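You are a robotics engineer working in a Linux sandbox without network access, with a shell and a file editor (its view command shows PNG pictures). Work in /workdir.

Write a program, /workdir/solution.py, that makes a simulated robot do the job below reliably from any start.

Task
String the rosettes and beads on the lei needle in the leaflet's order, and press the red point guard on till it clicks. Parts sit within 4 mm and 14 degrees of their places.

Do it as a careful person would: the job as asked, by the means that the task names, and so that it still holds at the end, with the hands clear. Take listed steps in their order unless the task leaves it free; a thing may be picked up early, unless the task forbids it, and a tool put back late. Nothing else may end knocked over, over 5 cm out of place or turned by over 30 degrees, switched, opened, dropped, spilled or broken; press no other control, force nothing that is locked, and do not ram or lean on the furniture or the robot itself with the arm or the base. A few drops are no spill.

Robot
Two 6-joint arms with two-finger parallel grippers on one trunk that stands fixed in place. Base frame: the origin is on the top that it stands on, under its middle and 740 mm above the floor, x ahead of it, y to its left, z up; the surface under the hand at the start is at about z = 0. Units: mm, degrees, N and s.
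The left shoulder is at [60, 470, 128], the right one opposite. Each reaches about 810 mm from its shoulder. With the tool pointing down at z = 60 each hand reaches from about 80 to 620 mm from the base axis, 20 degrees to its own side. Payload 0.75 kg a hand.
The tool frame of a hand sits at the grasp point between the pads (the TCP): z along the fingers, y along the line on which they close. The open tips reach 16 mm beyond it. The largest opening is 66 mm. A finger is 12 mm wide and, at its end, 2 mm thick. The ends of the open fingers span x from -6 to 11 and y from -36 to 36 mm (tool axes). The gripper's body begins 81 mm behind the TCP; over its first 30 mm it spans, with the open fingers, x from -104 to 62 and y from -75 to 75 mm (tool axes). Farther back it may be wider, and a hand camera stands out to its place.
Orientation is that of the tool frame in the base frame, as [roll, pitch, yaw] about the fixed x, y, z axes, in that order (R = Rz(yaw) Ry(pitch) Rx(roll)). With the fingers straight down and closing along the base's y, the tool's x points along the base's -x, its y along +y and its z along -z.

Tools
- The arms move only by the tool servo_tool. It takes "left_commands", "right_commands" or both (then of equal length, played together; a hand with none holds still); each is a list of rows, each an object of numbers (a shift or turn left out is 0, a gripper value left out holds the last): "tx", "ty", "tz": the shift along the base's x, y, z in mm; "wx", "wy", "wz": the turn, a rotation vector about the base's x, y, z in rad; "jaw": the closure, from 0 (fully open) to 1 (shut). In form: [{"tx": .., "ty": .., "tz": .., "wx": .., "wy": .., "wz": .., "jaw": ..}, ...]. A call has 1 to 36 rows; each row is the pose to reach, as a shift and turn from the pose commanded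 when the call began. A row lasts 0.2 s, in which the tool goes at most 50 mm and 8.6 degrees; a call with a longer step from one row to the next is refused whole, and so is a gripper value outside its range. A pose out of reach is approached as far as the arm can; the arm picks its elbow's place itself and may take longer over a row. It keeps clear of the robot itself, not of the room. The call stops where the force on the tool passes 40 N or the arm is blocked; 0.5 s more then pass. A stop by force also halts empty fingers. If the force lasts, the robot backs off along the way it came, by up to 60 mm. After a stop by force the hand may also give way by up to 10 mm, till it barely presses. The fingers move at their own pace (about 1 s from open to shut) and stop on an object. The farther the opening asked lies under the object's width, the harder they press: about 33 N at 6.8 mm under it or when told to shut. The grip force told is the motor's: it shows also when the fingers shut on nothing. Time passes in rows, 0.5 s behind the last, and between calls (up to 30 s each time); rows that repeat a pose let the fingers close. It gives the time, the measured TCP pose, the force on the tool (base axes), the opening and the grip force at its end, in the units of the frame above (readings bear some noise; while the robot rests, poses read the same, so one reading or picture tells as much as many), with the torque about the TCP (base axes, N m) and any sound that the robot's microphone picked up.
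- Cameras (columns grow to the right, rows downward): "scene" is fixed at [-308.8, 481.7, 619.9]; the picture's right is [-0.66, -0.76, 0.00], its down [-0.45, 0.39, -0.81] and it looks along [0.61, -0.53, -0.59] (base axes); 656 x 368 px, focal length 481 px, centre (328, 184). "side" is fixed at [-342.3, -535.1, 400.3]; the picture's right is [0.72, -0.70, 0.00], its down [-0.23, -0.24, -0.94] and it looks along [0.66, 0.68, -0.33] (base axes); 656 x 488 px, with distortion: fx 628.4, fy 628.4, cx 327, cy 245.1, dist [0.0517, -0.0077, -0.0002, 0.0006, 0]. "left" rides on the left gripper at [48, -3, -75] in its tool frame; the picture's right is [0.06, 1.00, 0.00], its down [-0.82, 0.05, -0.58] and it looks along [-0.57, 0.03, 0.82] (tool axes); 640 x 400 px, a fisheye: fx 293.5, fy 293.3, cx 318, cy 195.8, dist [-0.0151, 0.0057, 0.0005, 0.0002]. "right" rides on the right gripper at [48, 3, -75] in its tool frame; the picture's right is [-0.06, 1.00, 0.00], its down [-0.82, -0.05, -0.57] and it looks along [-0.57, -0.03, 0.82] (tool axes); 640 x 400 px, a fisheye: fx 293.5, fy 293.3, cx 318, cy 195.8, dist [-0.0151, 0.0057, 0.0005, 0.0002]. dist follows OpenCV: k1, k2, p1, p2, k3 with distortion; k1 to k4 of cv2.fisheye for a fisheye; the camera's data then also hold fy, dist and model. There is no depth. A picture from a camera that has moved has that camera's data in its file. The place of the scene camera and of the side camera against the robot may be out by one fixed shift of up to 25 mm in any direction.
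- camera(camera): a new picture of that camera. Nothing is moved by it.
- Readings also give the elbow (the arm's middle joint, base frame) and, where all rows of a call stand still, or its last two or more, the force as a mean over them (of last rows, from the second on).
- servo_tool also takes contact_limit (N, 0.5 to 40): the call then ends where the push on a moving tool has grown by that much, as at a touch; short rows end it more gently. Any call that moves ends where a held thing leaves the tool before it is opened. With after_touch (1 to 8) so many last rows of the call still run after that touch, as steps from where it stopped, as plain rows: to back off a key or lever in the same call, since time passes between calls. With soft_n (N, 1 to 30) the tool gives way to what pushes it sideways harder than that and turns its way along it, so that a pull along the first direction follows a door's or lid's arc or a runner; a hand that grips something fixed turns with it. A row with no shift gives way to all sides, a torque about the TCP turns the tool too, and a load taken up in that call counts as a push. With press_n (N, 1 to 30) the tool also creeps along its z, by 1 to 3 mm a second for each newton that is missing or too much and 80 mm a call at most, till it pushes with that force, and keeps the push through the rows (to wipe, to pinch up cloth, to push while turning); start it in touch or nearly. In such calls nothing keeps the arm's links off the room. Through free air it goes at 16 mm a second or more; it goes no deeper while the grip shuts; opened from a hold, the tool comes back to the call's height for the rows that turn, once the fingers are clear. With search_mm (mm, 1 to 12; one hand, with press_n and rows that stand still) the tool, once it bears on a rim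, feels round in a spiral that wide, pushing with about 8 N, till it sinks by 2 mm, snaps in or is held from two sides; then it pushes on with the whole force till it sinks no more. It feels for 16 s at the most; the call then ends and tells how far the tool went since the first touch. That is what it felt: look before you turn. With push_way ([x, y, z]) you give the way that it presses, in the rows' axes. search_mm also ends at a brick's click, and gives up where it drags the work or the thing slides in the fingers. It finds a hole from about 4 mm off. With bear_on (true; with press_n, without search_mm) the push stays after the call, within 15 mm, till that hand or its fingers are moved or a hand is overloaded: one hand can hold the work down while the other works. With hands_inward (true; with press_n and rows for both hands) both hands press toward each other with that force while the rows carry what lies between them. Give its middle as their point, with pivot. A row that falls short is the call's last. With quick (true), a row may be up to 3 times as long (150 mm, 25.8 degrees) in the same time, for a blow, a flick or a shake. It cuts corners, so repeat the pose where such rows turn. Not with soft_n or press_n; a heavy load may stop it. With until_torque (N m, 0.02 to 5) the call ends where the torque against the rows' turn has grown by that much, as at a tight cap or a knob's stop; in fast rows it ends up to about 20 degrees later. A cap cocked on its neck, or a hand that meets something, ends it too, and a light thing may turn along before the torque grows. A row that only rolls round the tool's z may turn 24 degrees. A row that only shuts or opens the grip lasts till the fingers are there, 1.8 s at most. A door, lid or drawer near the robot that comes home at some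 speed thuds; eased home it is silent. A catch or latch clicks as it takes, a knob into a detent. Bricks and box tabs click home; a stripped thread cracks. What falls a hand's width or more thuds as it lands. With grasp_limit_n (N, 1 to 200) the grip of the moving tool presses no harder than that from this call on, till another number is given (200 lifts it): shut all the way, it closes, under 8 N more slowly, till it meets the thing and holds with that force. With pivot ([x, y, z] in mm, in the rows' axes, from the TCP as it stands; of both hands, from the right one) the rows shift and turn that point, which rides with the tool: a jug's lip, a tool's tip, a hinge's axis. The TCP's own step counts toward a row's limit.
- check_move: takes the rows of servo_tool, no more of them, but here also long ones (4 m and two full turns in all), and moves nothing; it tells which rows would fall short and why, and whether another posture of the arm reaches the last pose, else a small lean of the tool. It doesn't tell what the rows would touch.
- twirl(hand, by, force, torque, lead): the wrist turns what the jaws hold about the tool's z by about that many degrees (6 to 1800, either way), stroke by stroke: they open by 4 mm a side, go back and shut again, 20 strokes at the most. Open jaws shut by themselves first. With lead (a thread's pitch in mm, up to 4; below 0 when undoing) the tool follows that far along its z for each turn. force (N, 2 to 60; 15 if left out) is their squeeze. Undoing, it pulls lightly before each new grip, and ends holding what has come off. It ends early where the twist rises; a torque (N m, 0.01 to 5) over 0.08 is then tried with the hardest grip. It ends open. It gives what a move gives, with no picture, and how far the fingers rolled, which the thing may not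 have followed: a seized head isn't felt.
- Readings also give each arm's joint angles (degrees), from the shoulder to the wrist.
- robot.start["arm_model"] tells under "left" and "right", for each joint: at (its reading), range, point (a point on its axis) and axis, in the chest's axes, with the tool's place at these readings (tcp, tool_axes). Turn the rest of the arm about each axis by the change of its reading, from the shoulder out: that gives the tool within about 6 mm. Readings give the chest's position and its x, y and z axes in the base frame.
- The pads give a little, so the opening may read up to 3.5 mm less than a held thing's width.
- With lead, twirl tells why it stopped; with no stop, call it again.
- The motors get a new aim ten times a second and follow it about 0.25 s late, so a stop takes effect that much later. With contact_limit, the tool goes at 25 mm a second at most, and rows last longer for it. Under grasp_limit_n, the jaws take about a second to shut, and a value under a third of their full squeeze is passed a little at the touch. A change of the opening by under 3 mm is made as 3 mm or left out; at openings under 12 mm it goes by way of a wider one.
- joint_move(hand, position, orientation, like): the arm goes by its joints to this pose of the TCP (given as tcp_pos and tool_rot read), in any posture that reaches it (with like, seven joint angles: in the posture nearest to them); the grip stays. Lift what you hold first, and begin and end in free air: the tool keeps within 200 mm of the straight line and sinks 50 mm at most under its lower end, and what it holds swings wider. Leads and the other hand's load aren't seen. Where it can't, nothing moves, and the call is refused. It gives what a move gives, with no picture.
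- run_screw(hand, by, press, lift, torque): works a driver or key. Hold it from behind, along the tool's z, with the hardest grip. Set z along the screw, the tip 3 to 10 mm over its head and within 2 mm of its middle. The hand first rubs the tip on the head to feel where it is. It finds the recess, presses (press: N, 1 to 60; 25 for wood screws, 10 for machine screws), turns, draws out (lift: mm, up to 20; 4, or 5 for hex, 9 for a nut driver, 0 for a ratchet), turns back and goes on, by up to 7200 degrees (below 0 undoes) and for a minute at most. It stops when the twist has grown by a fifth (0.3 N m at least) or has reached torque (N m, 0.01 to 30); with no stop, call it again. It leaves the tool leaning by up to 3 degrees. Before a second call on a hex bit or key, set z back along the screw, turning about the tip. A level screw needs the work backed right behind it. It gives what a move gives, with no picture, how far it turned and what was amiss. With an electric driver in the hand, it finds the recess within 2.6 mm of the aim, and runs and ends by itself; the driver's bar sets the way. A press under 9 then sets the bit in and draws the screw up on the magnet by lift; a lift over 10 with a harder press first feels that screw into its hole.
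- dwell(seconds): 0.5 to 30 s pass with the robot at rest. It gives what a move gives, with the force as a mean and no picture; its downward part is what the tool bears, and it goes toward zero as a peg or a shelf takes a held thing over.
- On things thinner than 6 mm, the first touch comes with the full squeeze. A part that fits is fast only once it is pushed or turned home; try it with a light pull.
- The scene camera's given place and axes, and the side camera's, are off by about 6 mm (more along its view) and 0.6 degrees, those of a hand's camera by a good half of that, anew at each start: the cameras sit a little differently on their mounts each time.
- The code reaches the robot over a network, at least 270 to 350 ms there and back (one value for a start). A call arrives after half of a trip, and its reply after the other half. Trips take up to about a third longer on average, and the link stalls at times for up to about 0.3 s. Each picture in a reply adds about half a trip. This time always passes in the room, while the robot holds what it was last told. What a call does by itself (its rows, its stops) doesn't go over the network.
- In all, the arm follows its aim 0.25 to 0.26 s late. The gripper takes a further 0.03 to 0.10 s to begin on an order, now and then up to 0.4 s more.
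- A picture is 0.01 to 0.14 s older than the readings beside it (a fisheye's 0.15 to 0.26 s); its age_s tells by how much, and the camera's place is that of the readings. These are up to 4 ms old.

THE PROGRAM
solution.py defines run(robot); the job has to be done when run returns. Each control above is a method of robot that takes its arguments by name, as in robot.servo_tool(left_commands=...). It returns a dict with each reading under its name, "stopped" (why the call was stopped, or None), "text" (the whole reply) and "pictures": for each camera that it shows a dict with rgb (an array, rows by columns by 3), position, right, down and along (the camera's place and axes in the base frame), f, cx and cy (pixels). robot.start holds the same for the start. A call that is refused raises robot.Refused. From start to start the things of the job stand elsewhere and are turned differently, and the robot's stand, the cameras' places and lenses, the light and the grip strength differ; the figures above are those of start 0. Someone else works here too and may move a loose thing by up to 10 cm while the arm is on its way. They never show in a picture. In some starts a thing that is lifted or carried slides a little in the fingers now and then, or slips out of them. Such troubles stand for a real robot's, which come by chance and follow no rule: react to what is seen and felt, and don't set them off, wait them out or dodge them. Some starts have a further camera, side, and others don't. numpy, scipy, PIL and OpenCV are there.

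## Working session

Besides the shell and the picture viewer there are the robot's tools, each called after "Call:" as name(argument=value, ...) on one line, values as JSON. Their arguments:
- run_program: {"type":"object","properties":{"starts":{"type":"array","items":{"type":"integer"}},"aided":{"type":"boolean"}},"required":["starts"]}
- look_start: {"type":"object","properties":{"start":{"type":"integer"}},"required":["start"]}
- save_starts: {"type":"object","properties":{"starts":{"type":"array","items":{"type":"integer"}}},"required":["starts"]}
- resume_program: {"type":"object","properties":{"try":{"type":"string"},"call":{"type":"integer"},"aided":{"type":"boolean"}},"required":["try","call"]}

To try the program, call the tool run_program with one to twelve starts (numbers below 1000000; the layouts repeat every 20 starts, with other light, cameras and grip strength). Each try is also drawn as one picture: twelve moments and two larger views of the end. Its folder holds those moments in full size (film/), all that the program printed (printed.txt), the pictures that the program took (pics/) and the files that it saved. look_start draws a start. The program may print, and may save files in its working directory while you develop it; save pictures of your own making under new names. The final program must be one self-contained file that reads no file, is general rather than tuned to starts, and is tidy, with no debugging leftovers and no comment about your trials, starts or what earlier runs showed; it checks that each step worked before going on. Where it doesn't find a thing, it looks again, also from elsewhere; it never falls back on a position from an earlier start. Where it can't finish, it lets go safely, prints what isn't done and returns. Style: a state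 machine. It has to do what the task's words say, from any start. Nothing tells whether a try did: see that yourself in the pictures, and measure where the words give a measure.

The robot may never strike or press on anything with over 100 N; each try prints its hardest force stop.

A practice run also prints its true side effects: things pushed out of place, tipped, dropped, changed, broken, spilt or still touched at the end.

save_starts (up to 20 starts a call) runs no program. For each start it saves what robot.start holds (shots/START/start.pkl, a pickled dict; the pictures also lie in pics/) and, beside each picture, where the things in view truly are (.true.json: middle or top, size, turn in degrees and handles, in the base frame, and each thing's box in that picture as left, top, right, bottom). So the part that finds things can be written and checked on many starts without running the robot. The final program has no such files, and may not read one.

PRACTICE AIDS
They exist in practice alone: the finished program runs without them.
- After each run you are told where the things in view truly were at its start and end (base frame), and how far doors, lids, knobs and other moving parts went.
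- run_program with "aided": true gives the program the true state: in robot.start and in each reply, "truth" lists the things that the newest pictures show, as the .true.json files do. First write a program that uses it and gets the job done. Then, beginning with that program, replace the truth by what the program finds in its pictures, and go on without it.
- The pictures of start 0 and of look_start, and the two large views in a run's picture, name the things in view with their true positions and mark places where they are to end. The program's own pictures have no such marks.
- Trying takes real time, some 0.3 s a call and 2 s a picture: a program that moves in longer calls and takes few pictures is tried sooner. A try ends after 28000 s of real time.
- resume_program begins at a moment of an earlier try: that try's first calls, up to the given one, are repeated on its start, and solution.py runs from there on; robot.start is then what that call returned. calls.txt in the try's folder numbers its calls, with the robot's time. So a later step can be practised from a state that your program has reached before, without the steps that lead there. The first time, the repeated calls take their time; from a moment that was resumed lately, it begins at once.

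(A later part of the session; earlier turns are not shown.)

View /workdir/view/scene0.png

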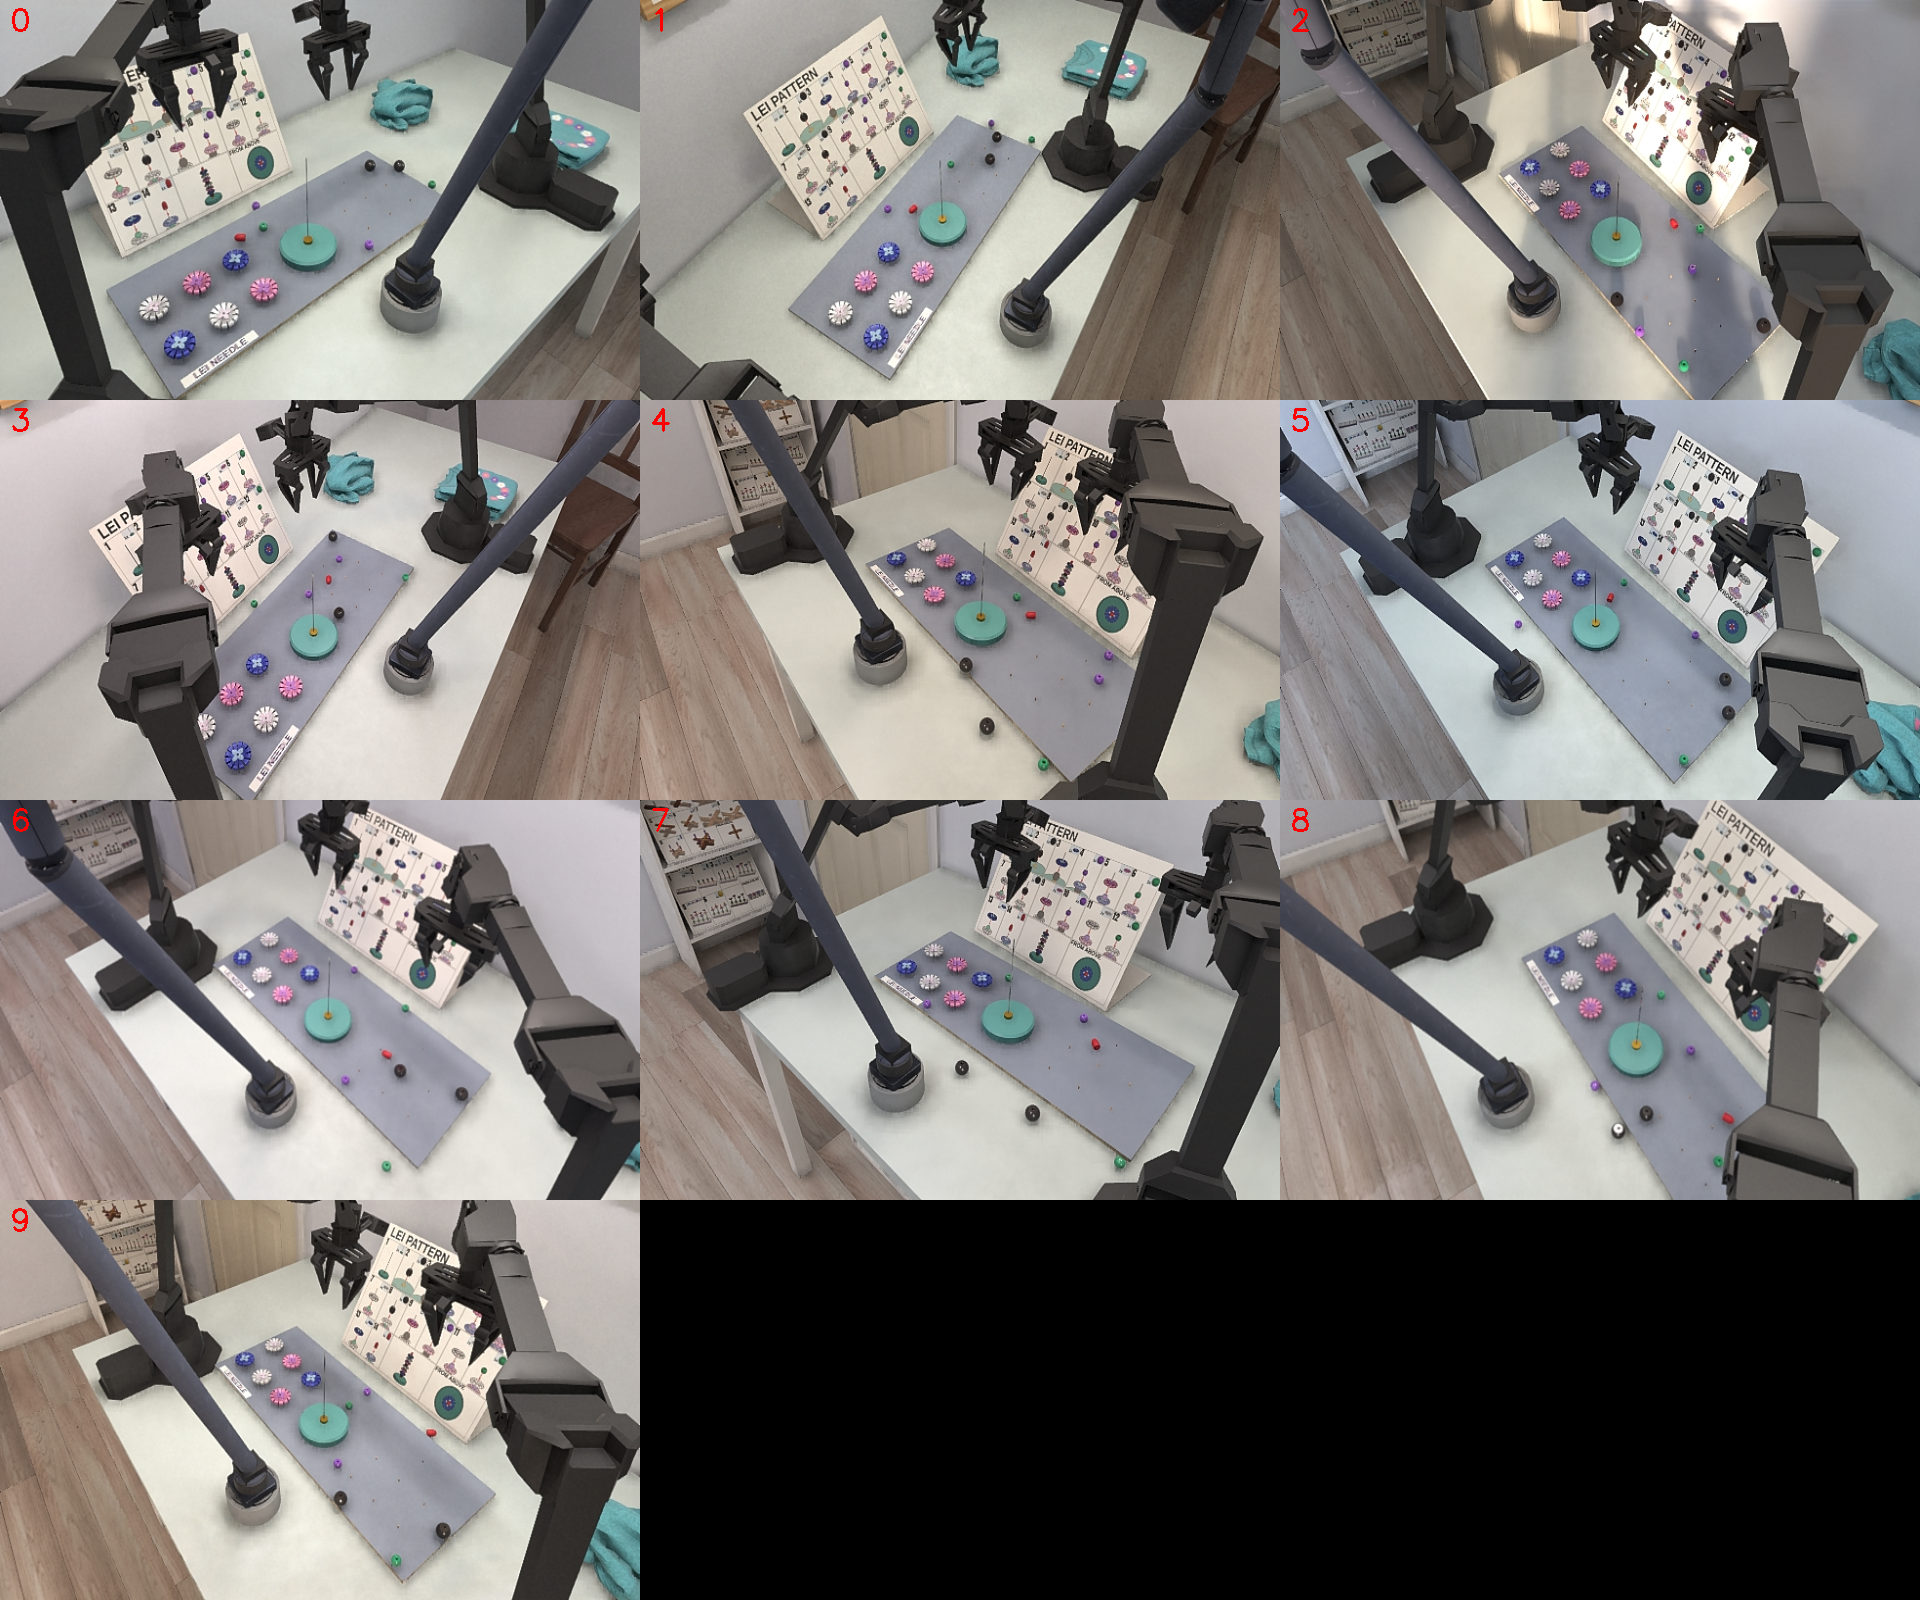

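```bash
cd /workdir; python3 - <<'E'
import json,glob,pickle,sys
for s in range(20):
    d=pickle.load(open(f'shots/{s}/start.pkl','rb'))
    th={}
    for f in glob.glob(f'shots/{s}/pics/*.true.json'):
        for t in json.load(open(f))['things']:
            th[(t['name'],tuple(t['centre']))]=t
    out=[]
    for k in sorted(th):
        t=th[k]
        if 'rosette' in t['name'] or 'board' in t['name']: continue
        n={'green bead':'G','large black bead':'K','purple bead':'P','point guard':'guard','lei leaflet':'leaf','needle stand':'stand'}[t['name']]
        out.append(f"{n}({t['centre'][0]:.0f},{t['centre'][1]:.0f},{t['centre'][2]:.0f}"+(f" y{t['yaw']:.0f}" if n in('guard','leaf') else '')+(f" T{t['tilt']}" if t['tilt'] and n!='guard' else '')+')')
    print(s,len(th),len(d['pictures']),' '.join(out))
E
```

```text
0 16 4 G(181,-295,7) G(313,82,16) K(265,-276,20) K(312,-226,20) leaf(532,117,133 y-90) stand(210,50,103) guard(319,134,16 y54) P(137,-42,16) P(386,50,7)
1 16 4 G(204,-455,7) G(339,-261,16) K(260,-324,20) K(282,-401,20) leaf(557,-145,133 y-93) stand(260,-100,103) guard(343,-98,16 y85) P(327,-453,7) P(394,-68,16)
2 16 4 G(138,-265,16) G(372,-94,16) K(125,-100,20) K(303,-313,20) leaf(512,97,133 y-94) stand(210,0,103) guard(338,-46,16 y77) P(119,-171,16) P(287,-148,16)
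3 16 4 G(116,-227,16) G(389,49,7) K(196,-35,20) K(349,-244,20) leaf(519,52,133 y-90) stand(210,50,103) guard(274,-108,16 y125) P(290,-43,16) P(291,-185,16)
4 16 4 G(102,-334,7) G(326,-39,16) K(72,-231,11 T180) K(117,-117,20) leaf(498,-85,133 y-91) stand(210,-50,103) guard(311,-97,16 y152) P(296,-290,16) P(356,-267,16)
5 16 4 G(154,-317,16) G(345,48,16) K(284,-320,20) K(334,-273,20) leaf(508,-83,133 y-93) stand(210,0,103) guard(291,38,16 y32) P(84,131,7 T180) P(368,-163,16)
6 16 4 G(76,-238,7) G(366,-55,16) K(232,-144,20) K(283,-262,20) leaf(524,101,133 y-89) stand(210,50,103) guard(242,-99,16 y107) P(136,-76,16) P(363,107,16)
7 16 4 G(149,-369,9 T132) G(373,38,16) K(110,-59,11 T180) K(124,-216,11 T180) leaf(556,25,133 y-95) stand(260,-50,103) guard(334,-214,16 y140) P(180,111,16) P(379,-160,16)
8 16 4 G(265,-295,16) G(378,23,16) K(146,-159,11) K(204,-164,20) leaf(573,6,133 y-90) stand(260,-50,103) guard(328,-250,16 y-88) P(154,-65,9 T82) P(353,-110,16)
9 16 4 G(127,-251,16) G(291,58,16) K(124,-108,20) K(228,-268,20) leaf(524,40,133 y-90) stand(210,50,103) guard(389,-106,7 y-40) P(171,-44,16) P(353,64,16)
10 16 4 G(267,-301,7) G(412,72,16) K(279,-36,20) K(445,-190,20) leaf(618,20,133 y-94) stand(310,50,103) guard(418,-9,16 y-104) P(323,-83,16) P(380,-71,16)
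11 16 4 G(208,-301,16) G(328,-194,16) K(148,-156,20) K(252,-343,11) leaf(507,68,133 y-91) stand(210,0,103) guard(333,-33,16 y-177) P(197,-89,16) P(325,100,16)
12 16 4 G(145,-268,9 T98) G(376,222,16) K(151,-7,11) K(176,63,20) leaf(561,138,133 y-95) stand(260,50,103) guard(418,-168,16 y-6) P(151,-59,7) P(396,71,16)
13 16 4 G(199,-490,7) G(453,-248,16) K(223,-273,20) K(332,-358,20) leaf(620,-58,133 y-90) stand(310,-100,103) guard(403,-88,16 y-7) P(230,-182,16) P(486,-151,7)
14 16 4 G(115,-264,16) G(256,-29,16) K(281,-261,20) K(340,-265,11) leaf(462,106,133 y-85) stand(160,0,103) guard(235,-185,16 y162) P(87,-109,16) P(314,24,16)
15 16 4 G(152,-266,7) G(359,-52,16) K(358,-305,11) K(472,-227,20) leaf(596,21,133 y-91) stand(310,50,103) guard(355,-156,16 y-176) P(205,-134,7) P(408,95,16)
16 16 4 G(-3,-270,7) G(330,104,16) K(228,-161,20) K(277,-212,20) leaf(513,13,133 y-91) stand(210,50,103) guard(401,155,7 y-4) P(227,-40,16) P(358,-60,16)
17 16 4 G(207,-295,16) G(387,-125,7) K(337,-314,20) K(355,-254,20) leaf(524,14,133 y-91) stand(210,0,103) guard(362,-40,16 y20) P(137,-146,16) P(298,0,16)
18 16 4 G(98,-246,9 T82) G(337,23,16) K(66,47,11 T180) K(280,-307,20) leaf(496,-28,133 y-88) stand(210,0,103) guard(271,-129,16 y149) P(335,-300,16) P(345,-124,16)
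19 16 4 G(204,-339,7) G(307,-10,16) K(70,-5,11 T180) K(312,-260,20) leaf(516,4,133 y-93) stand(210,0,103) guard(374,61,16 y171) P(182,-148,16) P(318,30,16)
```

```bash
cd /workdir; python3 -c "
import pickle,cv2,numpy as np
ims=[]
for s in [0,1,3,7]:
    d=pickle.load(open(f'shots/{s}/start.pkl','rb'))
    im=d['pictures']['left']['rgb'][::-1,::-1,::-1].copy()
    im=cv2.resize(im,None,fx=1.5,fy=1.5,interpolation=cv2.INTER_CUBIC)
    ims.append(im)
cv2.imwrite('view/a.png',np.vstack([np.hstack(ims[:2]),np.hstack(ims[2:])]))
"
```

```text
(no output)
```

View /workdir/view/a.png

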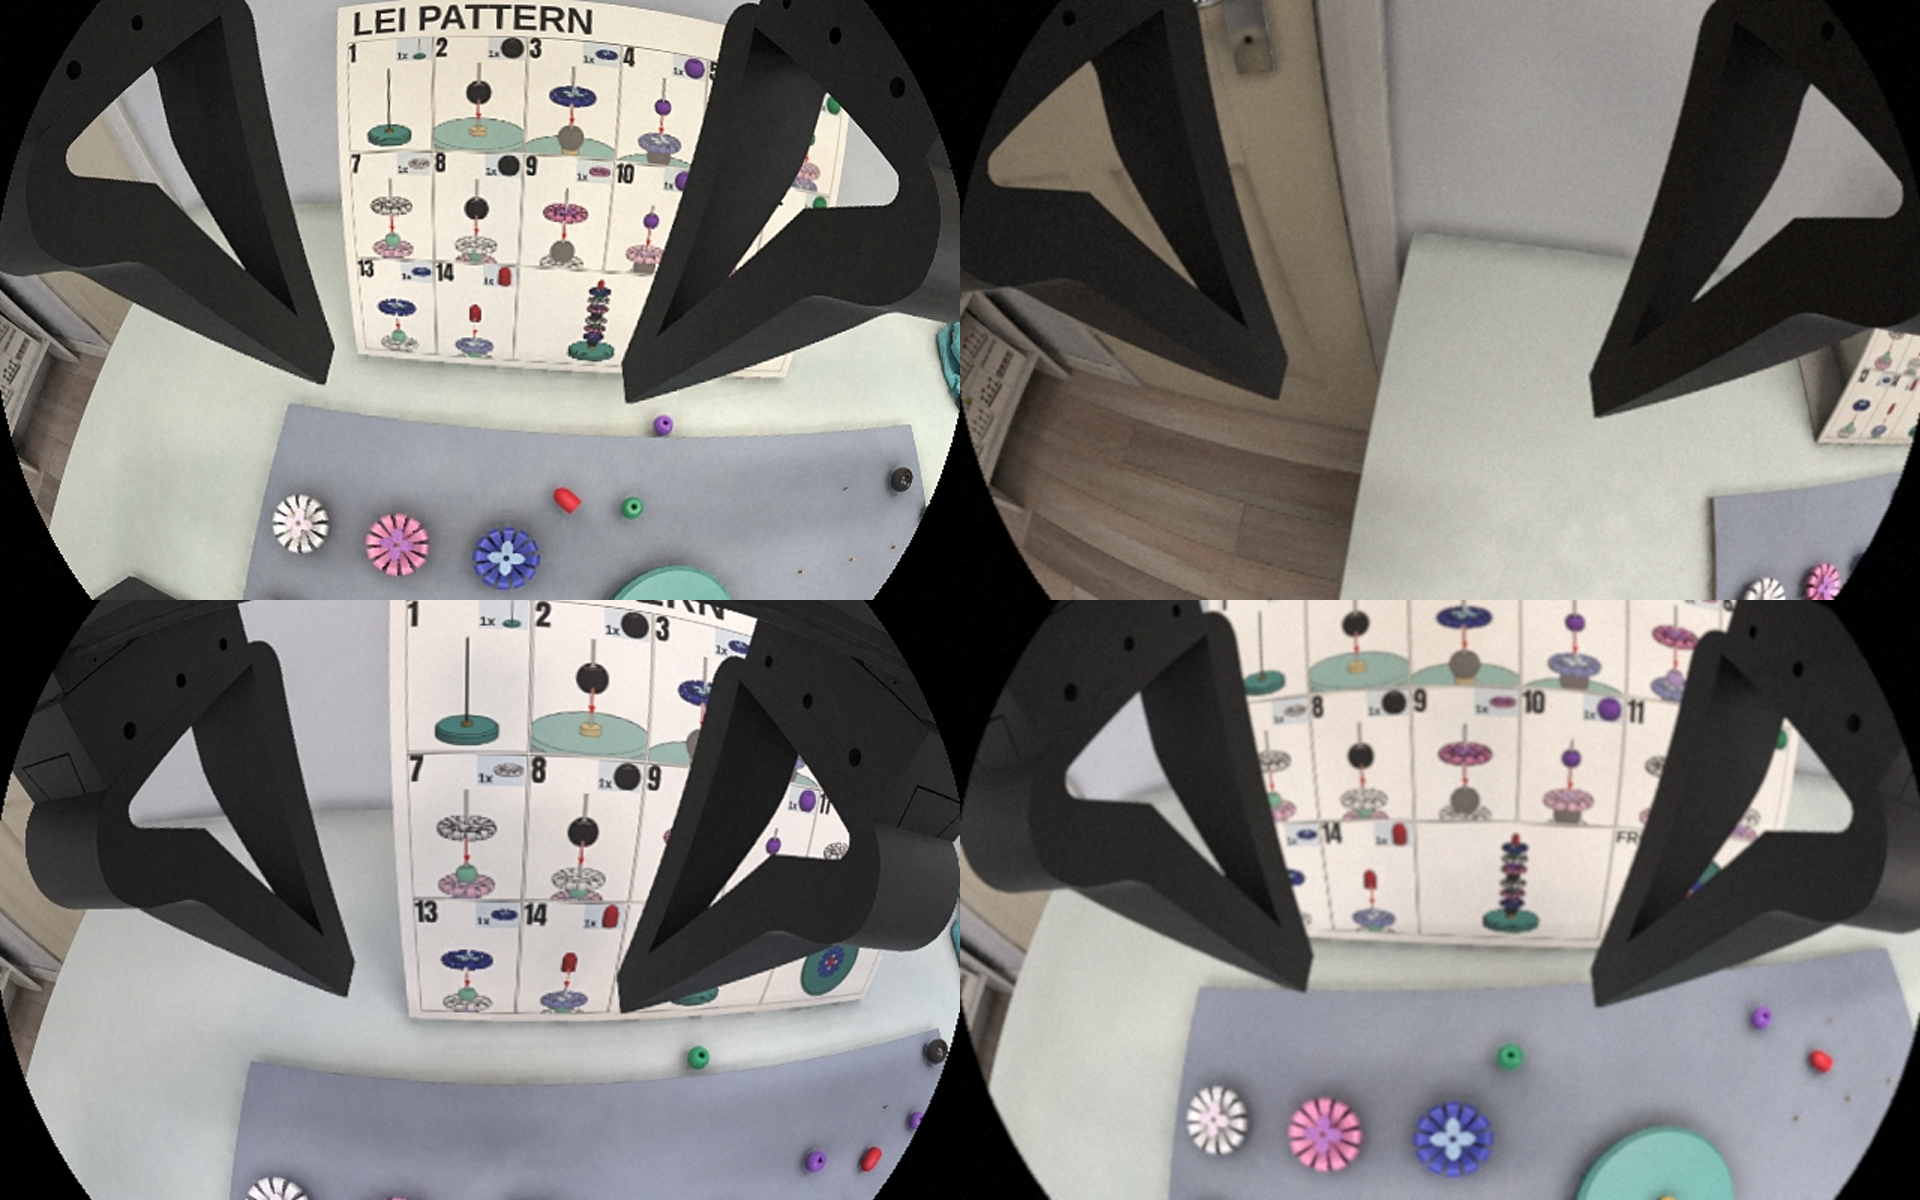

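```bash
cd /workdir; cat > tools/probe_base.py <<'E'
import numpy as np, pickle, time, os
from scipy.spatial.transform import Rotation as Rot
LOG=[]
def rot(r): return Rot.from_euler('xyz',r,degrees=True).as_matrix()
DOWN=np.diag([-1.,1,-1])
def Rz(a): return Rot.from_euler('z',a,degrees=True).as_matrix()
def Ry(a): return Rot.from_euler('y',a,degrees=True).as_matrix()
def Rx(a): return Rot.from_euler('x',a,degrees=True).as_matrix()
class P:
    def __init__(s,robot):
        s.r=robot; s.last=robot.start; s.cmd={}
        for h in('left','right'):
            s.cmd[h]=(np.array(robot.start[h+'_tcp_pos']),rot(robot.start[h+'_tool_rot']))
        s.log('start',robot.start)
    def log(s,tag,rep):
        d={k:v for k,v in rep.items() if k!='text'}
        d['tag']=tag; d['cmd']=dict(s.cmd); LOG.append(d)
    def pose(s,h): return np.array(s.last[h+'_tcp_pos']),rot(s.last[h+'_tool_rot'])
    def go(s,h,p,R,jaw=None,step=35,hold=1,**kw):
        p0,R0=s.cmd[h]; p=np.array(p,float)
        d=p-p0; w=Rot.from_matrix(R@R0.T).as_rotvec()
        n=int(max(1,np.ceil(np.linalg.norm(d)/step),np.ceil(np.degrees(np.linalg.norm(w))/7)))
        rows=[]
        for i in list(range(1,n+1))+[n]*hold:
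            a=i/n
            row=dict(zip(('tx','ty','tz','wx','wy','wz'),[float(x) for x in np.r_[d*a,w*a]]))
            if jaw is not None: row['jaw']=jaw
            rows.append(row)
        rep=s.r.servo_tool(**{h+'_commands':rows},**kw)
        s.cmd[h]=(p,R); s.last=rep; s.log('go '+h,rep)
        q,Q=s.pose(h)
        print(h,'t',rep['time_s'],'cmd',p.round(1),'err',(q-p).round(1),np.degrees(Rot.from_matrix(Q@R.T).as_rotvec()).round(1),'F',rep[h+'_force'],'w',rep[h+'_grip_width'],rep['stopped'],list(rep.get('pictures',{})))
        return rep
    def cam(s,c,tag=''):
        rep=s.r.camera(camera=c); 
        d=dict(s.last); d.pop('truth',None); d.update(rep); s.log('cam '+c+' '+tag,d); return rep
    def save(s): pickle.dump(LOG,open('log.pkl','wb'))
E
cat tools/probe_base.py > solution.py; cat >> solution.py <<'E'
def run(robot):
    p=P(robot); print(os.getcwd(), os.listdir('.'), [a for a in dir(robot) if a[0]!='_'])
    t=time.time()
    r=p.go('left',[270,255,240],DOWN); print(r['text']); print(time.time()-t); t=time.time()
    r=p.cam('left'); print(r['text'], list(r)); print(time.time()-t)
    for q in ([200,255,200],[200,255,120],[270,255,120],[270,255,70],[270,175,70],[319,134,70],[313,95,70],[313,95,240],[210,50,240],[210,50,220],[215,50,220],[216,50,220],[217,50,220],[218,50,220],[217,50,220],[216,50,220],[215,50,220]):
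        p.go('left',q,DOWN); p.cam('left')
    p.go('left',[270,255,240],DOWN)
    for q in ([265,-276,200],[265,-276,100],[265,-276,70],[312,-226,70],[200,-150,100],[181,-295,60],[181,-295,200]):
        p.go('right',q,DOWN); p.cam('right')
    p.save()
E
```

```text
(no output)
```

Call:
run_program(starts=[0], aided=true)

```text
start 0: the program ran to its end; ended at 50 s after 51 calls; force stops 0; side effects: none; picture: runs/002_start0/film.png
truly, at the start (base frame, mm): large black bead middle [265.0, -276.0, 20.0], turned 78.0 degrees; blue rosette middle [180.0, 335.0, 21.0], turned -90.0 degrees; purple bead middle [137.0, -42.0, 16.0], turned 47.0 degrees; pink rosette middle [180.0, 175.0, 21.0], turned -90.0 degrees; green bead middle [181.0, -295.0, 7.0], turned 61.0 degrees; white rosette middle [180.0, 255.0, 21.0], turned -90.0 degrees; large black bead middle [312.0, -226.0, 20.0], turned -68.0 degrees; pink rosette middle [270.0, 255.0, 21.0], turned -90.0 degrees; purple bead middle [386.0, 50.0, 7.0], turned 171.0 degrees; white rosette middle [270.0, 335.0, 21.0], turned -90.0 degrees; green bead middle [313.0, 82.0, 16.0], turned -11.0 degrees; blue rosette middle [270.0, 175.0, 21.0], turned -90.0 degrees; point guard middle [319.0, 134.0, 16.0], turned 54.0 degrees; lei needle board middle [245.0, 50.0, 12.0], turned -90.0 degrees; needle stand middle [210.0, 50.0, 103.0], turned -90.0 degrees; lei leaflet middle [532.0, 117.0, 133.0], turned -90.0 degrees
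truly, at the end (base frame, mm): large black bead middle [265.0, -276.0, 20.0], turned 78.0 degrees; blue rosette middle [180.0, 335.0, 21.0], turned -90.0 degrees; purple bead middle [137.0, -42.0, 16.0], turned 47.0 degrees; pink rosette middle [180.0, 175.0, 21.0], turned -90.0 degrees; green bead middle [181.0, -295.0, 7.0], turned 61.0 degrees; white rosette middle [180.0, 255.0, 21.0], turned -90.0 degrees; large black bead middle [312.0, -226.0, 20.0], turned -68.0 degrees; pink rosette middle [270.0, 255.0, 21.0], turned -90.0 degrees; purple bead middle [386.0, 50.0, 7.0], turned 171.0 degrees; white rosette middle [270.0, 335.0, 21.0], turned -90.0 degrees; green bead middle [313.0, 82.0, 16.0], turned -11.0 degrees; blue rosette middle [270.0, 175.0, 21.0], turned -90.0 degrees; point guard middle [319.0, 134.0, 16.0], turned 54.0 degrees; needle stand middle [210.0, 50.0, 103.0], turned -90.0 degrees; lei needle board middle [245.0, 50.0, 12.0], turned -90.0 degrees; lei leaflet middle [532.0, 117.0, 133.0], turned -90.0 degrees
-2.   3.2  8.4] [-0.7 -0.5  0.1] F [0.6, -0.1, 1.2] w 66.0 None []
left t 7.4 cmd [270. 255. 120.] err [-6.7  5.8  1.9] [0.  0.2 0. ] F [-0.8, 0.9, -1.1] w 66.0 None []
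left t 9.2 cmd [270. 255.  70.] err [-1.7  0.9  8.2] [-0.7 -0.5  0.1] F [-0.4, -0.9, 0.5] w 66.0 None []
left t 11.2 cmd [270. 175.  70.] err [-3.   5.5  1.9] [-0.   0.1  0.1] F [-1.2, 1.6, -0.3] w 66.0 None []
left t 13.0 cmd [319. 134.  70.] err [-4.4  2.7 -1.7] [ 0.1  0.2 -0. ] F [-1.5, 2.1, -0.2] w 66.0 None []
left t 14.8 cmd [313.  95.  70.] err [-1.7  6.4  1.1] [ 0.1  0.2 -0. ] F [-2.4, 2.6, -0.7] w 66.0 None []
left t 17.3 cmd [313.  95. 240.] err [-0.2  1.  -1.2] [0.2 0.2 0.1] F [-1.8, 3.2, -1.8] w 66.0 None []
left t 19.5 cmd [210.  50. 240.] err [ 1.8 -2.7 -6.3] [ 0.9  0.1 -0.1] F [1.8, -2.1, 0.5] w 66.0 None []
left t 21.1 cmd [210.  50. 220.] err [ 2.4 -3.3 -6.4] [0.9 0.1 0.1] F [1.0, -3.9, 0.7] w 66.0 None []
left t 22.7 cmd [215.  50. 220.] err [-1.5 -3.3 -6.5] [0.7 0.  0. ] F [1.1, -3.8, 1.1] w 66.0 None []
left t 24.4 cmd [216.  50. 220.] err [-2.4 -2.4 -6.5] [ 0.8  0.1 -0. ] F [1.3, -1.0, 0.0] w 66.0 None []
left t 26.0 cmd [217.  50. 220.] err [-3.  -2.4 -6.3] [ 0.8  0.1 -0. ] F [0.5, -1.4, 0.8] w 66.0 None []
left t 27.6 cmd [218.  50. 220.] err [-2.1 -1.8 -6.1] [ 0.8  0.1 -0. ] F [-0.1, -1.0, 0.6] w 66.0 None []
left t 29.2 cmd [217.  50. 220.] err [-1.  -1.7 -6. ] [ 0.7  0.1 -0. ] F [1.2, -3.3, 0.5] w 66.0 None []
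left t 30.9 cmd [216.  50. 220.] err [ 0.  -1.6 -6.1] [0.7 0.  0. ] F [1.4, -3.2, 1.0] w 66.0 None []
left t 32.5 cmd [215.  50. 220.] err [ 0.9 -1.1 -7.1] [ 0.8  0.1 -0. ] F [1.6, -3.2, 1.1] w 66.0 None []
left t 35.3 cmd [270. 255. 240.] err [-0.9 -0.9 -0.1] [-0.1  0.1  0. ] F [1.3, -2.2, 1.5] w 66.0 None []
right t 37.3 cmd [ 265. -276.  200.] err [-1.2  0.   3.4] [-0.1 -0.1 -0. ] F [1.9, 1.5, 0.9] w 66.0 None []
right t 39.3 cmd [ 265. -276.  100.] err [-1.1 -1.1  7.5] [ 0.5 -0.6  0. ] F [0.1, 0.9, 0.8] w 66.0 None []
right t 40.9 cmd [ 265. -276.   70.] err [-1.2 -1.2  9.5] [ 0.5 -0.7  0. ] F [0.4, 0.2, 1.2] w 66.0 None []
right t 42.8 cmd [ 312. -226.   70.] err [-1.9 -2.6  4.1] [-0.1  0.  -0.3] F [-1.8, -2.2, -0.4] w 66.0 None []
right t 45.0 cmd [ 200. -150.  100.] err [-1.2 -2.3 -2.1] [-0.7 -0.1 -0.2] F [0.1, -0.9, -0.9] w 66.0 None []
right t 47.4 cmd [ 181. -295.   60.] err [-3.6  0.9  6.6] [ 0.4 -0.6  0.1] F [1.5, 2.0, -0.5] w 66.0 None []
right t 49.6 cmd [ 181. -295.  200.] err [-3.6 -1.1  0.4] [-0.3 -0.1  0.1] F [0.2, 0.1, -0.9] w 66.0 None []
```

```bash
cd /workdir; ls runs/* runs/002_start0/pics | head -50; head -50 runs/002_start0/printed.txt | cut -c1-250; head -5 runs/002_start0/calls.txt | cut -c1-300
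```

```text
runs/002_start0:
calls.txt
film
film.png
log.pkl
pics
printed.txt
solution.py

runs/002_start0/pics:
000_left.json
000_left.png
000_right.json
000_right.png
000_scene.json
000_scene.png
000_side.json
000_side.png
002_left.json
002_left.png
004_left.json
004_left.png
007_left.json
007_left.png
009_left.json
009_left.png
011_left.json
011_left.png
014_left.json
014_left.png
016_left.json
016_left.png
018_left.json
018_left.png
021_left.json
021_left.png
023_left.json
023_left.png
025_left.json
025_left.png
028_left.json
028_left.png
030_left.json
030_left.png
032_left.json
032_left.png
034_left.json
034_left.png
037_left.json
037_left.png
/workdir/runs/002_start0 ['.link', 'solution.py', 'printed.txt', 'pics'] ['Refused', 'start']
left t 1.5 cmd [270. 255. 240.] err [-1.1  0.3  1.1] [ 0.2  0.1 -0.1] F [1.2, -1.7, 1.4] w 66.0 None []
time_s: 1.5
left_tcp_pos: [268.9, 255.3, 241.1]
left_tool_rot: [179.8, -0.1, 179.9]
left_force: [1.2, -1.7, 1.4]
left_wrist_torque: [0.03, 0.03, 0.04]
left_grip_width: 66.0
left_gripper_force: 0.1
left_joint angles: [45.8, -11.2, 0.0, 99.8, 0.0, 91.5, 45.7]
left_elbow: [59.9, 469.9, 433.9]
right_tcp_pos: [327.7, -131.7, 222.2]
right_tool_rot: [-178.9, -0.8, -179.8]
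right_force: [-0.5, -0.2, 0.2]
right_wrist_torque: [-0.03, 0.02, 0.03]
right_grip_width: 66.0
right_gripper_force: 0.1
right_joint angles: [51.7, 15.3, 0.0, 70.8, 0.0, 95.2, 51.4]
right_elbow: [145.0, -363.0, 402.1]
left joints allow a turn about the tool's z of: [220.0, -130.0]
chest position: [-0.3, 0.0, 128.0]
chest axes: [[1.0, 0.0, 0.0], [0.0, 1.0, 0.0], [0.0, 0.0, 1.0]]
1.5752627849578857
taken ['stopped', 'text', 'taken', 'truth', 'pictures']
1.2251372337341309
left t 3.5 cmd [200. 255. 200.] err [-0.1  1.6  3.9] [ 0.1 -0.2  0. ] F [1.5, -1.8, 0.7] w 66.0 None []
left t 5.5 cmd [200. 255. 120.] err [-2.   3.2  8.4] [-0.7 -0.5  0.1] F [0.6, -0.1, 1.2] w 66.0 None []
left t 7.4 cmd [270. 255. 120.] err [-6.7  5.8  1.9] [0.  0.2 0. ] F [-0.8, 0.9, -1.1] w 66.0 None []
left t 9.2 cmd [270. 255.  70.] err [-1.7  0.9  8.2] [-0.7 -0.5  0.1] F [-0.4, -0.9, 0.5] w 66.0 None []
left t 11.2 cmd [270. 175.  70.] err [-3.   5.5  1.9] [-0.   0.1  0.1] F [-1.2, 1.6, -0.3] w 66.0 None []
left t 13.0 cmd [319. 134.  70.] err [-4.4  2.7 -1.7] [ 0.1  0.2 -0. ] F [-1.5, 2.1, -0.2] w 66.0 None []
left t 14.8 cmd [313.  95.  70.] err [-1.7  6.4  1.1] [ 0.1  0.2 -0. ] F [-2.4, 2.6, -0.7] w 66.0 None []
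left t 17.3 cmd [313.  95. 240.] err [-0.2  1.  -1.2] [0.2 0.2 0.1] F [-1.8, 3.2, -1.8] w 66.0 None []
left t 19.5 cmd [210.  50. 240.] err [ 1.8 -2.7 -6.3] [ 0.9  0.1 -0.1] F [1.8, -2.1, 0.5] w 66.0 None []
left t 21.1 cmd [210.  50. 220.] err [ 2.4 -3.3 -6.4] [0.9 0.1 0.1] F [1.0, -3.9, 0.7] w 66.0 None []
left t 22.7 cmd [215.  50. 220.] err [-1.5 -3.3 -6.5] [0.7 0.  0. ] F [1.1, -3.8, 1.1] w 66.0 None []
left t 24.4 cmd [216.  50. 220.] err [-2.4 -2.4 -6.5] [ 0.8  0.1 -0. ] F [1.3, -1.0, 0.0] w 66.0 None []
left t 26.0 cmd [217.  50. 220.] err [-3.  -2.4 -6.3] [ 0.8  0.1 -0. ] F [0.5, -1.4, 0.8] w 66.0 None []
left t 27.6 cmd [218.  50. 220.] err [-2.1 -1.8 -6.1] [ 0.8  0.1 -0. ] F [-0.1, -1.0, 0.6] w 66.0 None []
left t 29.2 cmd [217.  50. 220.] err [-1.  -1.7 -6. ] [ 0.7  0.1 -0. ] F [1.2, -3.3, 0.5] w 66.0 None []
left t 30.9 cmd [216.  50. 220.] err [ 0.  -1.6 -6.1] [0.7 0.  0. ] F [1.4, -3.2, 1.0] w 66.0 None []
left t 32.5 cmd [215.  50. 220.] err [ 0.9 -1.1 -7.1] [ 0.8  0.1 -0. ] F [1.6, -3.2, 1.1] w 66.0 None []
left t 35.3 cmd [270. 255. 240.] err [-0.9 -0.9 -0.1] [-0.1  0.1  0. ] F [1.3, -2.2, 1.5] w 66.0 None []
right t 37.3 cmd [ 265. -276.  200.] err [-1.2  0.   3.4] [-0.1 -0.1 -0. ] F [1.9, 1.5, 0.9] w 66.0 None []
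right t 39.3 cmd [ 265. -276.  100.] err [-1.1 -1.1  7.5] [ 0.5 -0.6  0. ] F [0.1, 0.9, 0.8] w 66.0 None []
right t 40.9 cmd [ 265. -276.   70.] err [-1.2 -1.2  9.5] [ 0.5 -0.7  0. ] F [0.4, 0.2, 1.2] w 66.0 None []
right t 42.8 cmd [ 312. -226.   70.] err [-1.9 -2.6  4.1] [-0.1  0.  -0.3] F [-1.8, -2.2, -0.4] w 66.0 None []
right t 45.0 cmd [ 200. -150.  100.] err [-1.2 -2.3 -2.1] [-0.7 -0.1 -0.2] F [0.1, -0.9, -0.9] w 66.0 None []
right t 47.4 cmd [ 181. -295.   60.] err [-3.6  0.9  6.6] [ 0.4 -0.6  0.1] F [1.5, 2.0, -0.5] w 66.0 None []
right t 49.6 cmd [ 181. -295.  200.] err [-3.6 -1.1  0.4] [-0.3 -0.1  0.1] F [0.2, 0.1, -0.9] w 66.0 None []
1 1.5 s servo_tool
2 1.8 s camera
3 3.5 s servo_tool
4 3.8 s camera
5 5.5 s servo_tool
```

```bash
cd /workdir; cat > tools/mont.py <<'E'
import sys,cv2,numpy as np,glob,os
def mont(ims,cols,out='view/a.png'):
    h=max(i.shape[0] for i in ims); w=max(i.shape[1] for i in ims)
    ims=[cv2.copyMakeBorder(i if i.ndim==3 else cv2.cvtColor(i,cv2.COLOR_GRAY2BGR),0,h-i.shape[0],0,w-i.shape[1],0) for i in ims]
    while len(ims)%cols: ims.append(ims[0]*0)
    cv2.imwrite(out,np.vstack([np.hstack(ims[i:i+cols]) for i in range(0,len(ims),cols)]))
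if __name__=='__main__':
    # mont.py run cols scale [crop x0,y0,x1,y1|-] idx...
    run=glob.glob(f'runs/{sys.argv[1]}*')[0]; cols=int(sys.argv[2]); sc=float(sys.argv[3]); crop=sys.argv[4]
    fs=sorted(glob.glob(run+'/pics/*.png'),key=lambda f:(int(os.path.basename(f).split('_')[0]),f))
    ims=[]
    for i in sys.argv[5:]:
        f=fs[int(i)]; im=cv2.imread(f)
        if crop!='-':
            x0,y0,x1,y1=map(int,crop.split(',')); im=im[y0:y1,x0:x1]
        im=cv2.resize(im,None,fx=sc,fy=sc,interpolation=cv2.INTER_CUBIC if sc>1 else cv2.INTER_AREA)
        cv2.putText(im,i+' '+os.path.basename(f),(5,15),0,.5,(0,0,255),1); ims.append(im)
    mont(ims,cols)
E
python3 tools/mont.py 002 3 1 - 6 8 9 10 11 13 14 24 25
```

```text
(no output)
```

View /workdir/view/a.png

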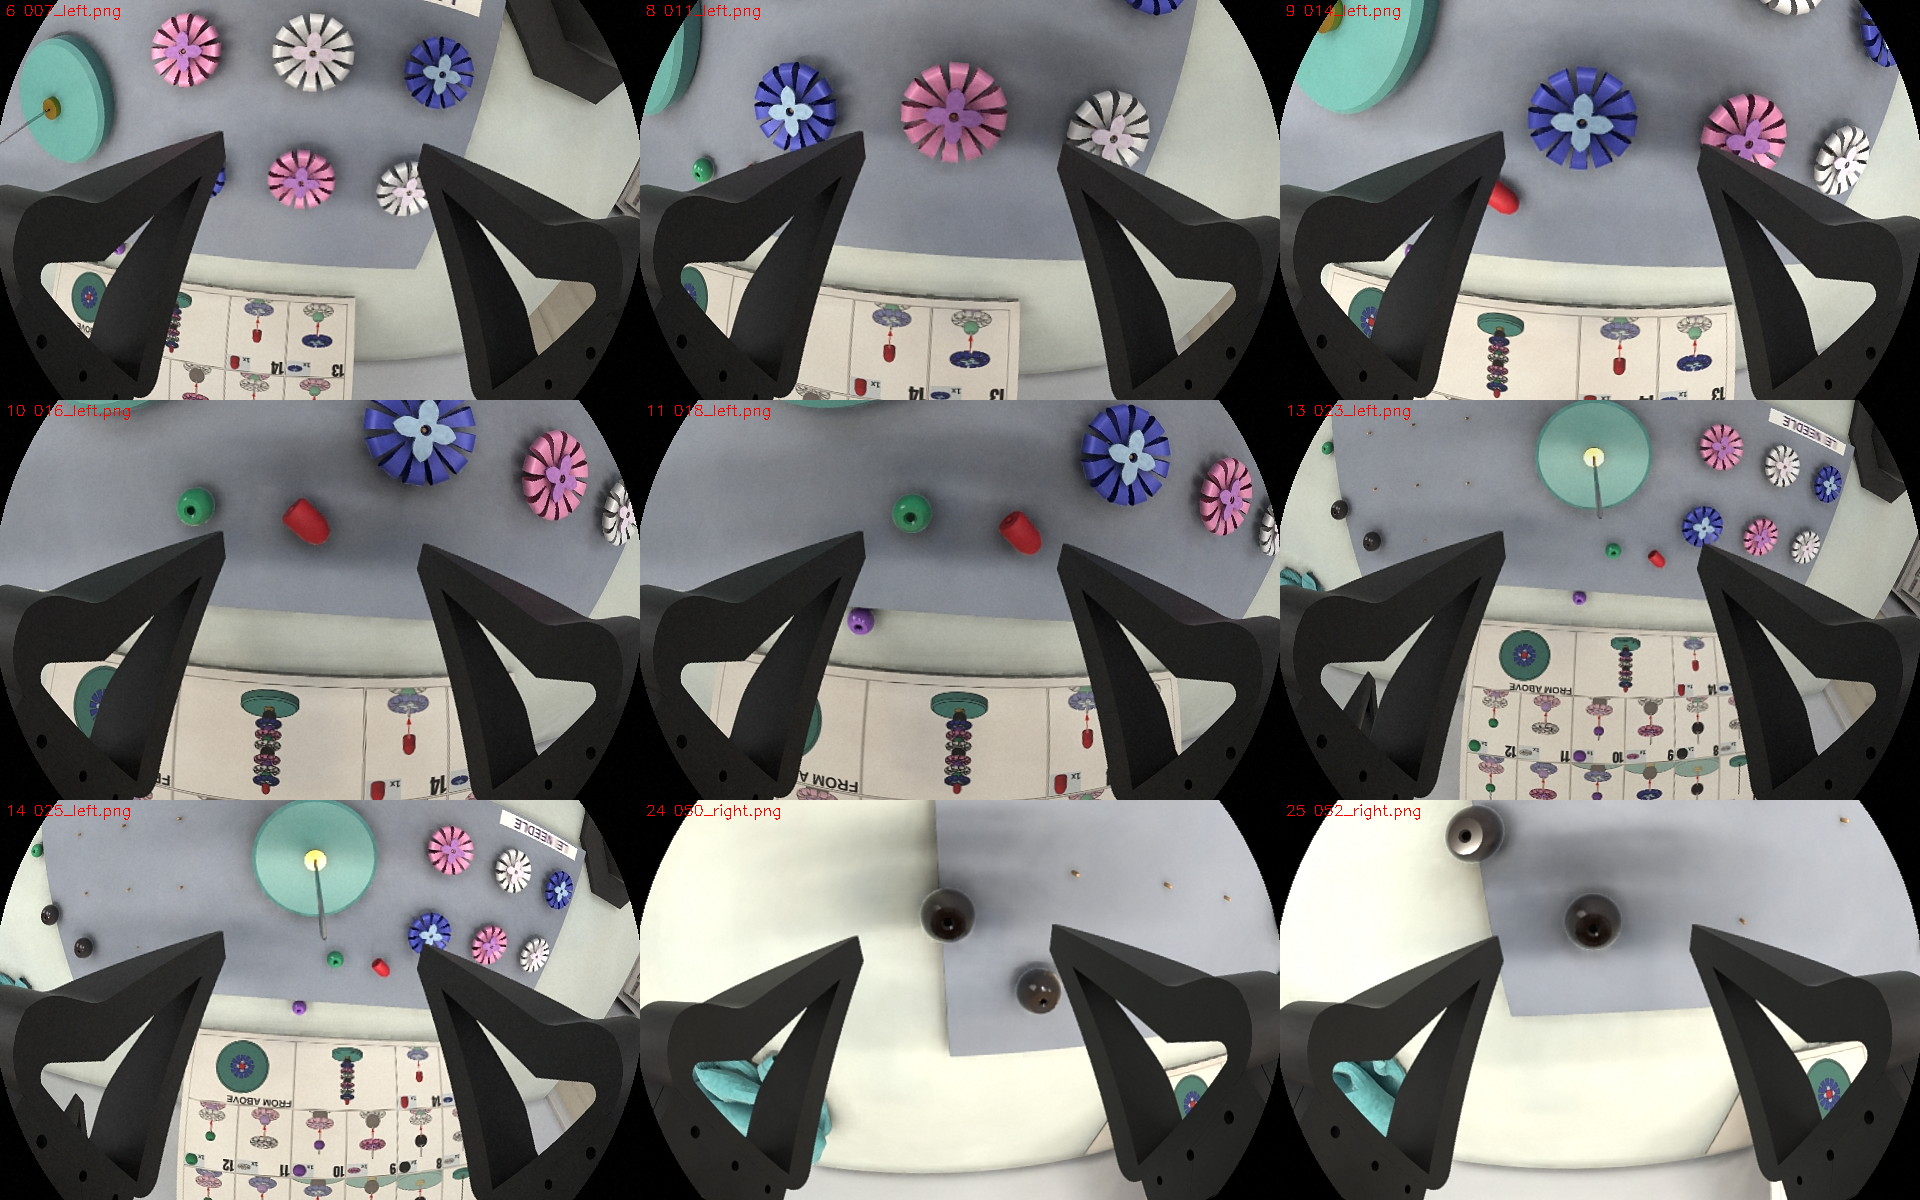

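```bash
cd /workdir; python3 - <<'E'
import cv2,sys
sys.path.insert(0,'tools')
from mont import mont
R='runs/002_start0/pics/'
def c(f,x,y,r=50,s=5):
    im=cv2.imread(R+f)[max(0,y-r):y+r,x-r:x+r]
    return cv2.resize(im,None,fx=s,fy=s,interpolation=cv2.INTER_CUBIC)
mont([c('014_left.png',303,118,60,4),c('018_left.png',271,113,30,8),c('018_left.png',381,132,30,8),c('025_left.png',320,100,60,4),c('052_right.png',313,120,40,6),c('052_right.png',195,40,40,6)],3)
E
```

```text
(no output)
```

View /workdir/view/a.png

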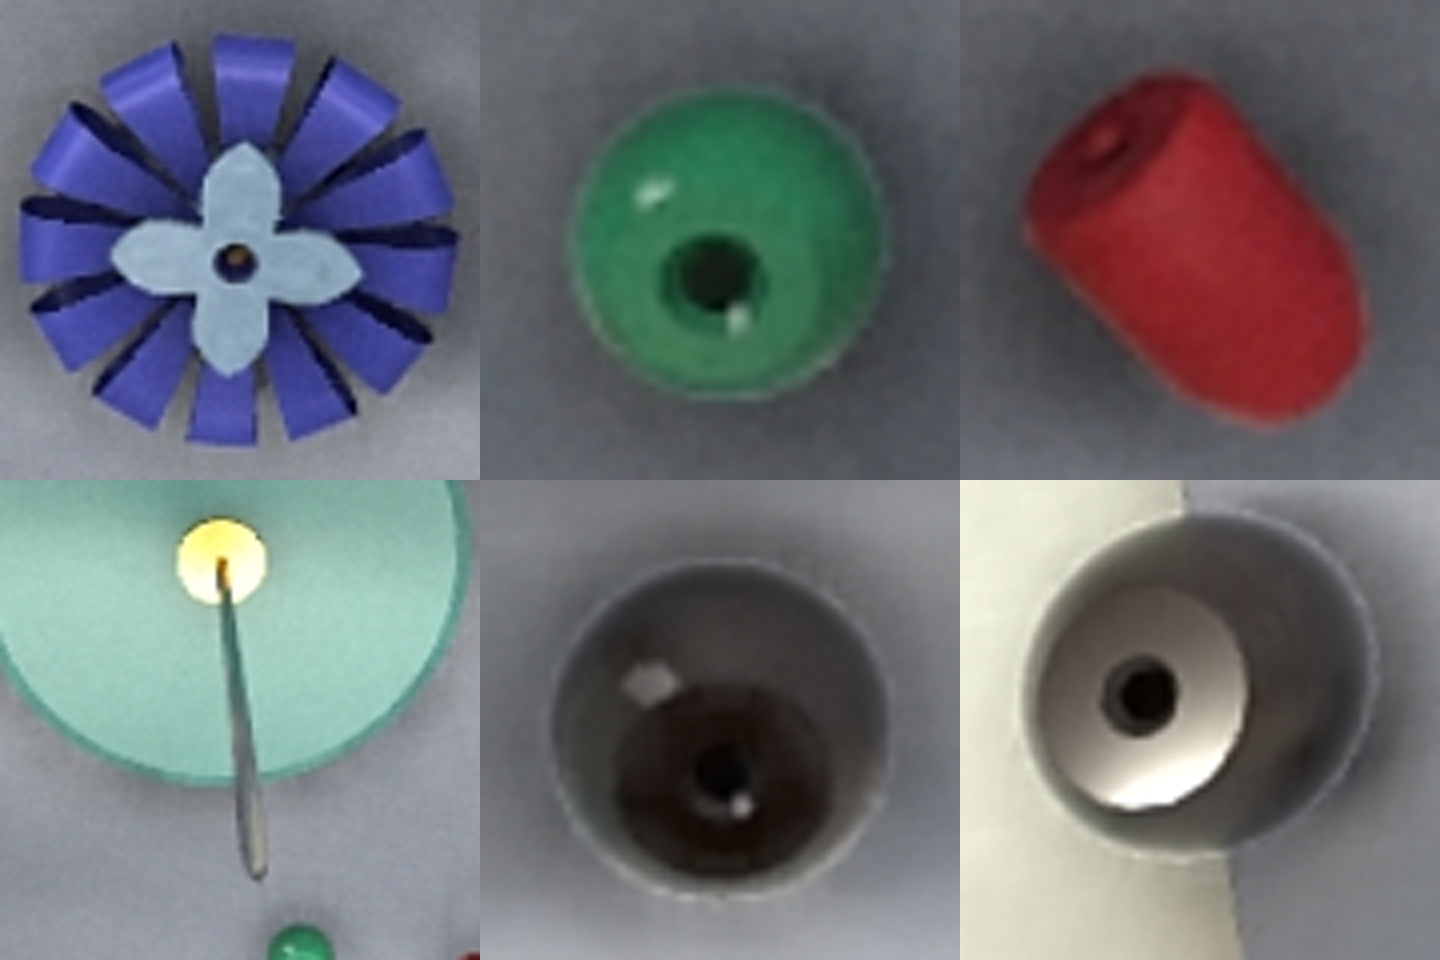

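Call:
save_starts(starts=[100,221,342,463,584,705,826,947,1068,1189,1310,1431,1552,1673,1794,1915,2036,2157,2278,2399])

```text
shots/100: start.pkl, pics/000_scene.true.json, pics/000_right.true.json, pics/000_left.true.json, pics/000_side.true.json
shots/221: start.pkl, pics/000_scene.true.json, pics/000_right.true.json, pics/000_left.true.json, pics/000_side.true.json
shots/342: start.pkl, pics/000_scene.true.json, pics/000_right.true.json, pics/000_left.true.json, pics/000_side.true.json
shots/463: start.pkl, pics/000_scene.true.json, pics/000_right.true.json, pics/000_left.true.json, pics/000_side.true.json
shots/584: start.pkl, pics/000_scene.true.json, pics/000_right.true.json, pics/000_left.true.json, pics/000_side.true.json
shots/705: start.pkl, pics/000_scene.true.json, pics/000_right.true.json, pics/000_left.true.json, pics/000_side.true.json
shots/826: start.pkl, pics/000_scene.true.json, pics/000_right.true.json, pics/000_left.true.json, pics/000_side.true.json
shots/947: start.pkl, pics/000_scene.true.json, pics/000_right.true.json, pics/000_left.true.json, pics/000_side.true.json
shots/1068: start.pkl, pics/000_scene.true.json, pics/000_right.true.json, pics/000_left.true.json, pics/000_side.true.json
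shots/1189: start.pkl, pics/000_scene.true.json, pics/000_right.true.json, pics/000_left.true.json, pics/000_side.true.json
shots/1310: start.pkl, pics/000_scene.true.json, pics/000_right.true.json, pics/000_left.true.json, pics/000_side.true.json
shots/1431: start.pkl, pics/000_scene.true.json, pics/000_right.true.json, pics/000_left.true.json, pics/000_side.true.json
shots/1552: start.pkl, pics/000_scene.true.json, pics/000_right.true.json, pics/000_left.true.json, pics/000_side.true.json
shots/1673: start.pkl, pics/000_scene.true.json, pics/000_right.true.json, pics/000_left.true.json, pics/000_side.true.json
shots/1794: start.pkl, pics/000_scene.true.json, pics/000_right.true.json, pics/000_left.true.json, pics/000_side.true.json
shots/1915: start.pkl, pics/000_scene.true.json, pics/000_right.true.json, pics/000_left.true.json, pics/000_side.true.json
shots/2036: start.pkl, pics/000_scene.true.json, pics/000_right.true.json, pics/000_left.true.json, pics/000_side.true.json
shots/2157: start.pkl, pics/000_scene.true.json, pics/000_right.true.json, pics/000_left.true.json, pics/000_side.true.json
shots/2278: start.pkl, pics/000_scene.true.json, pics/000_right.true.json, pics/000_left.true.json, pics/000_side.true.json
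shots/2399: start.pkl, pics/000_scene.true.json, pics/000_right.true.json, pics/000_left.true.json, pics/000_side.true.json
```

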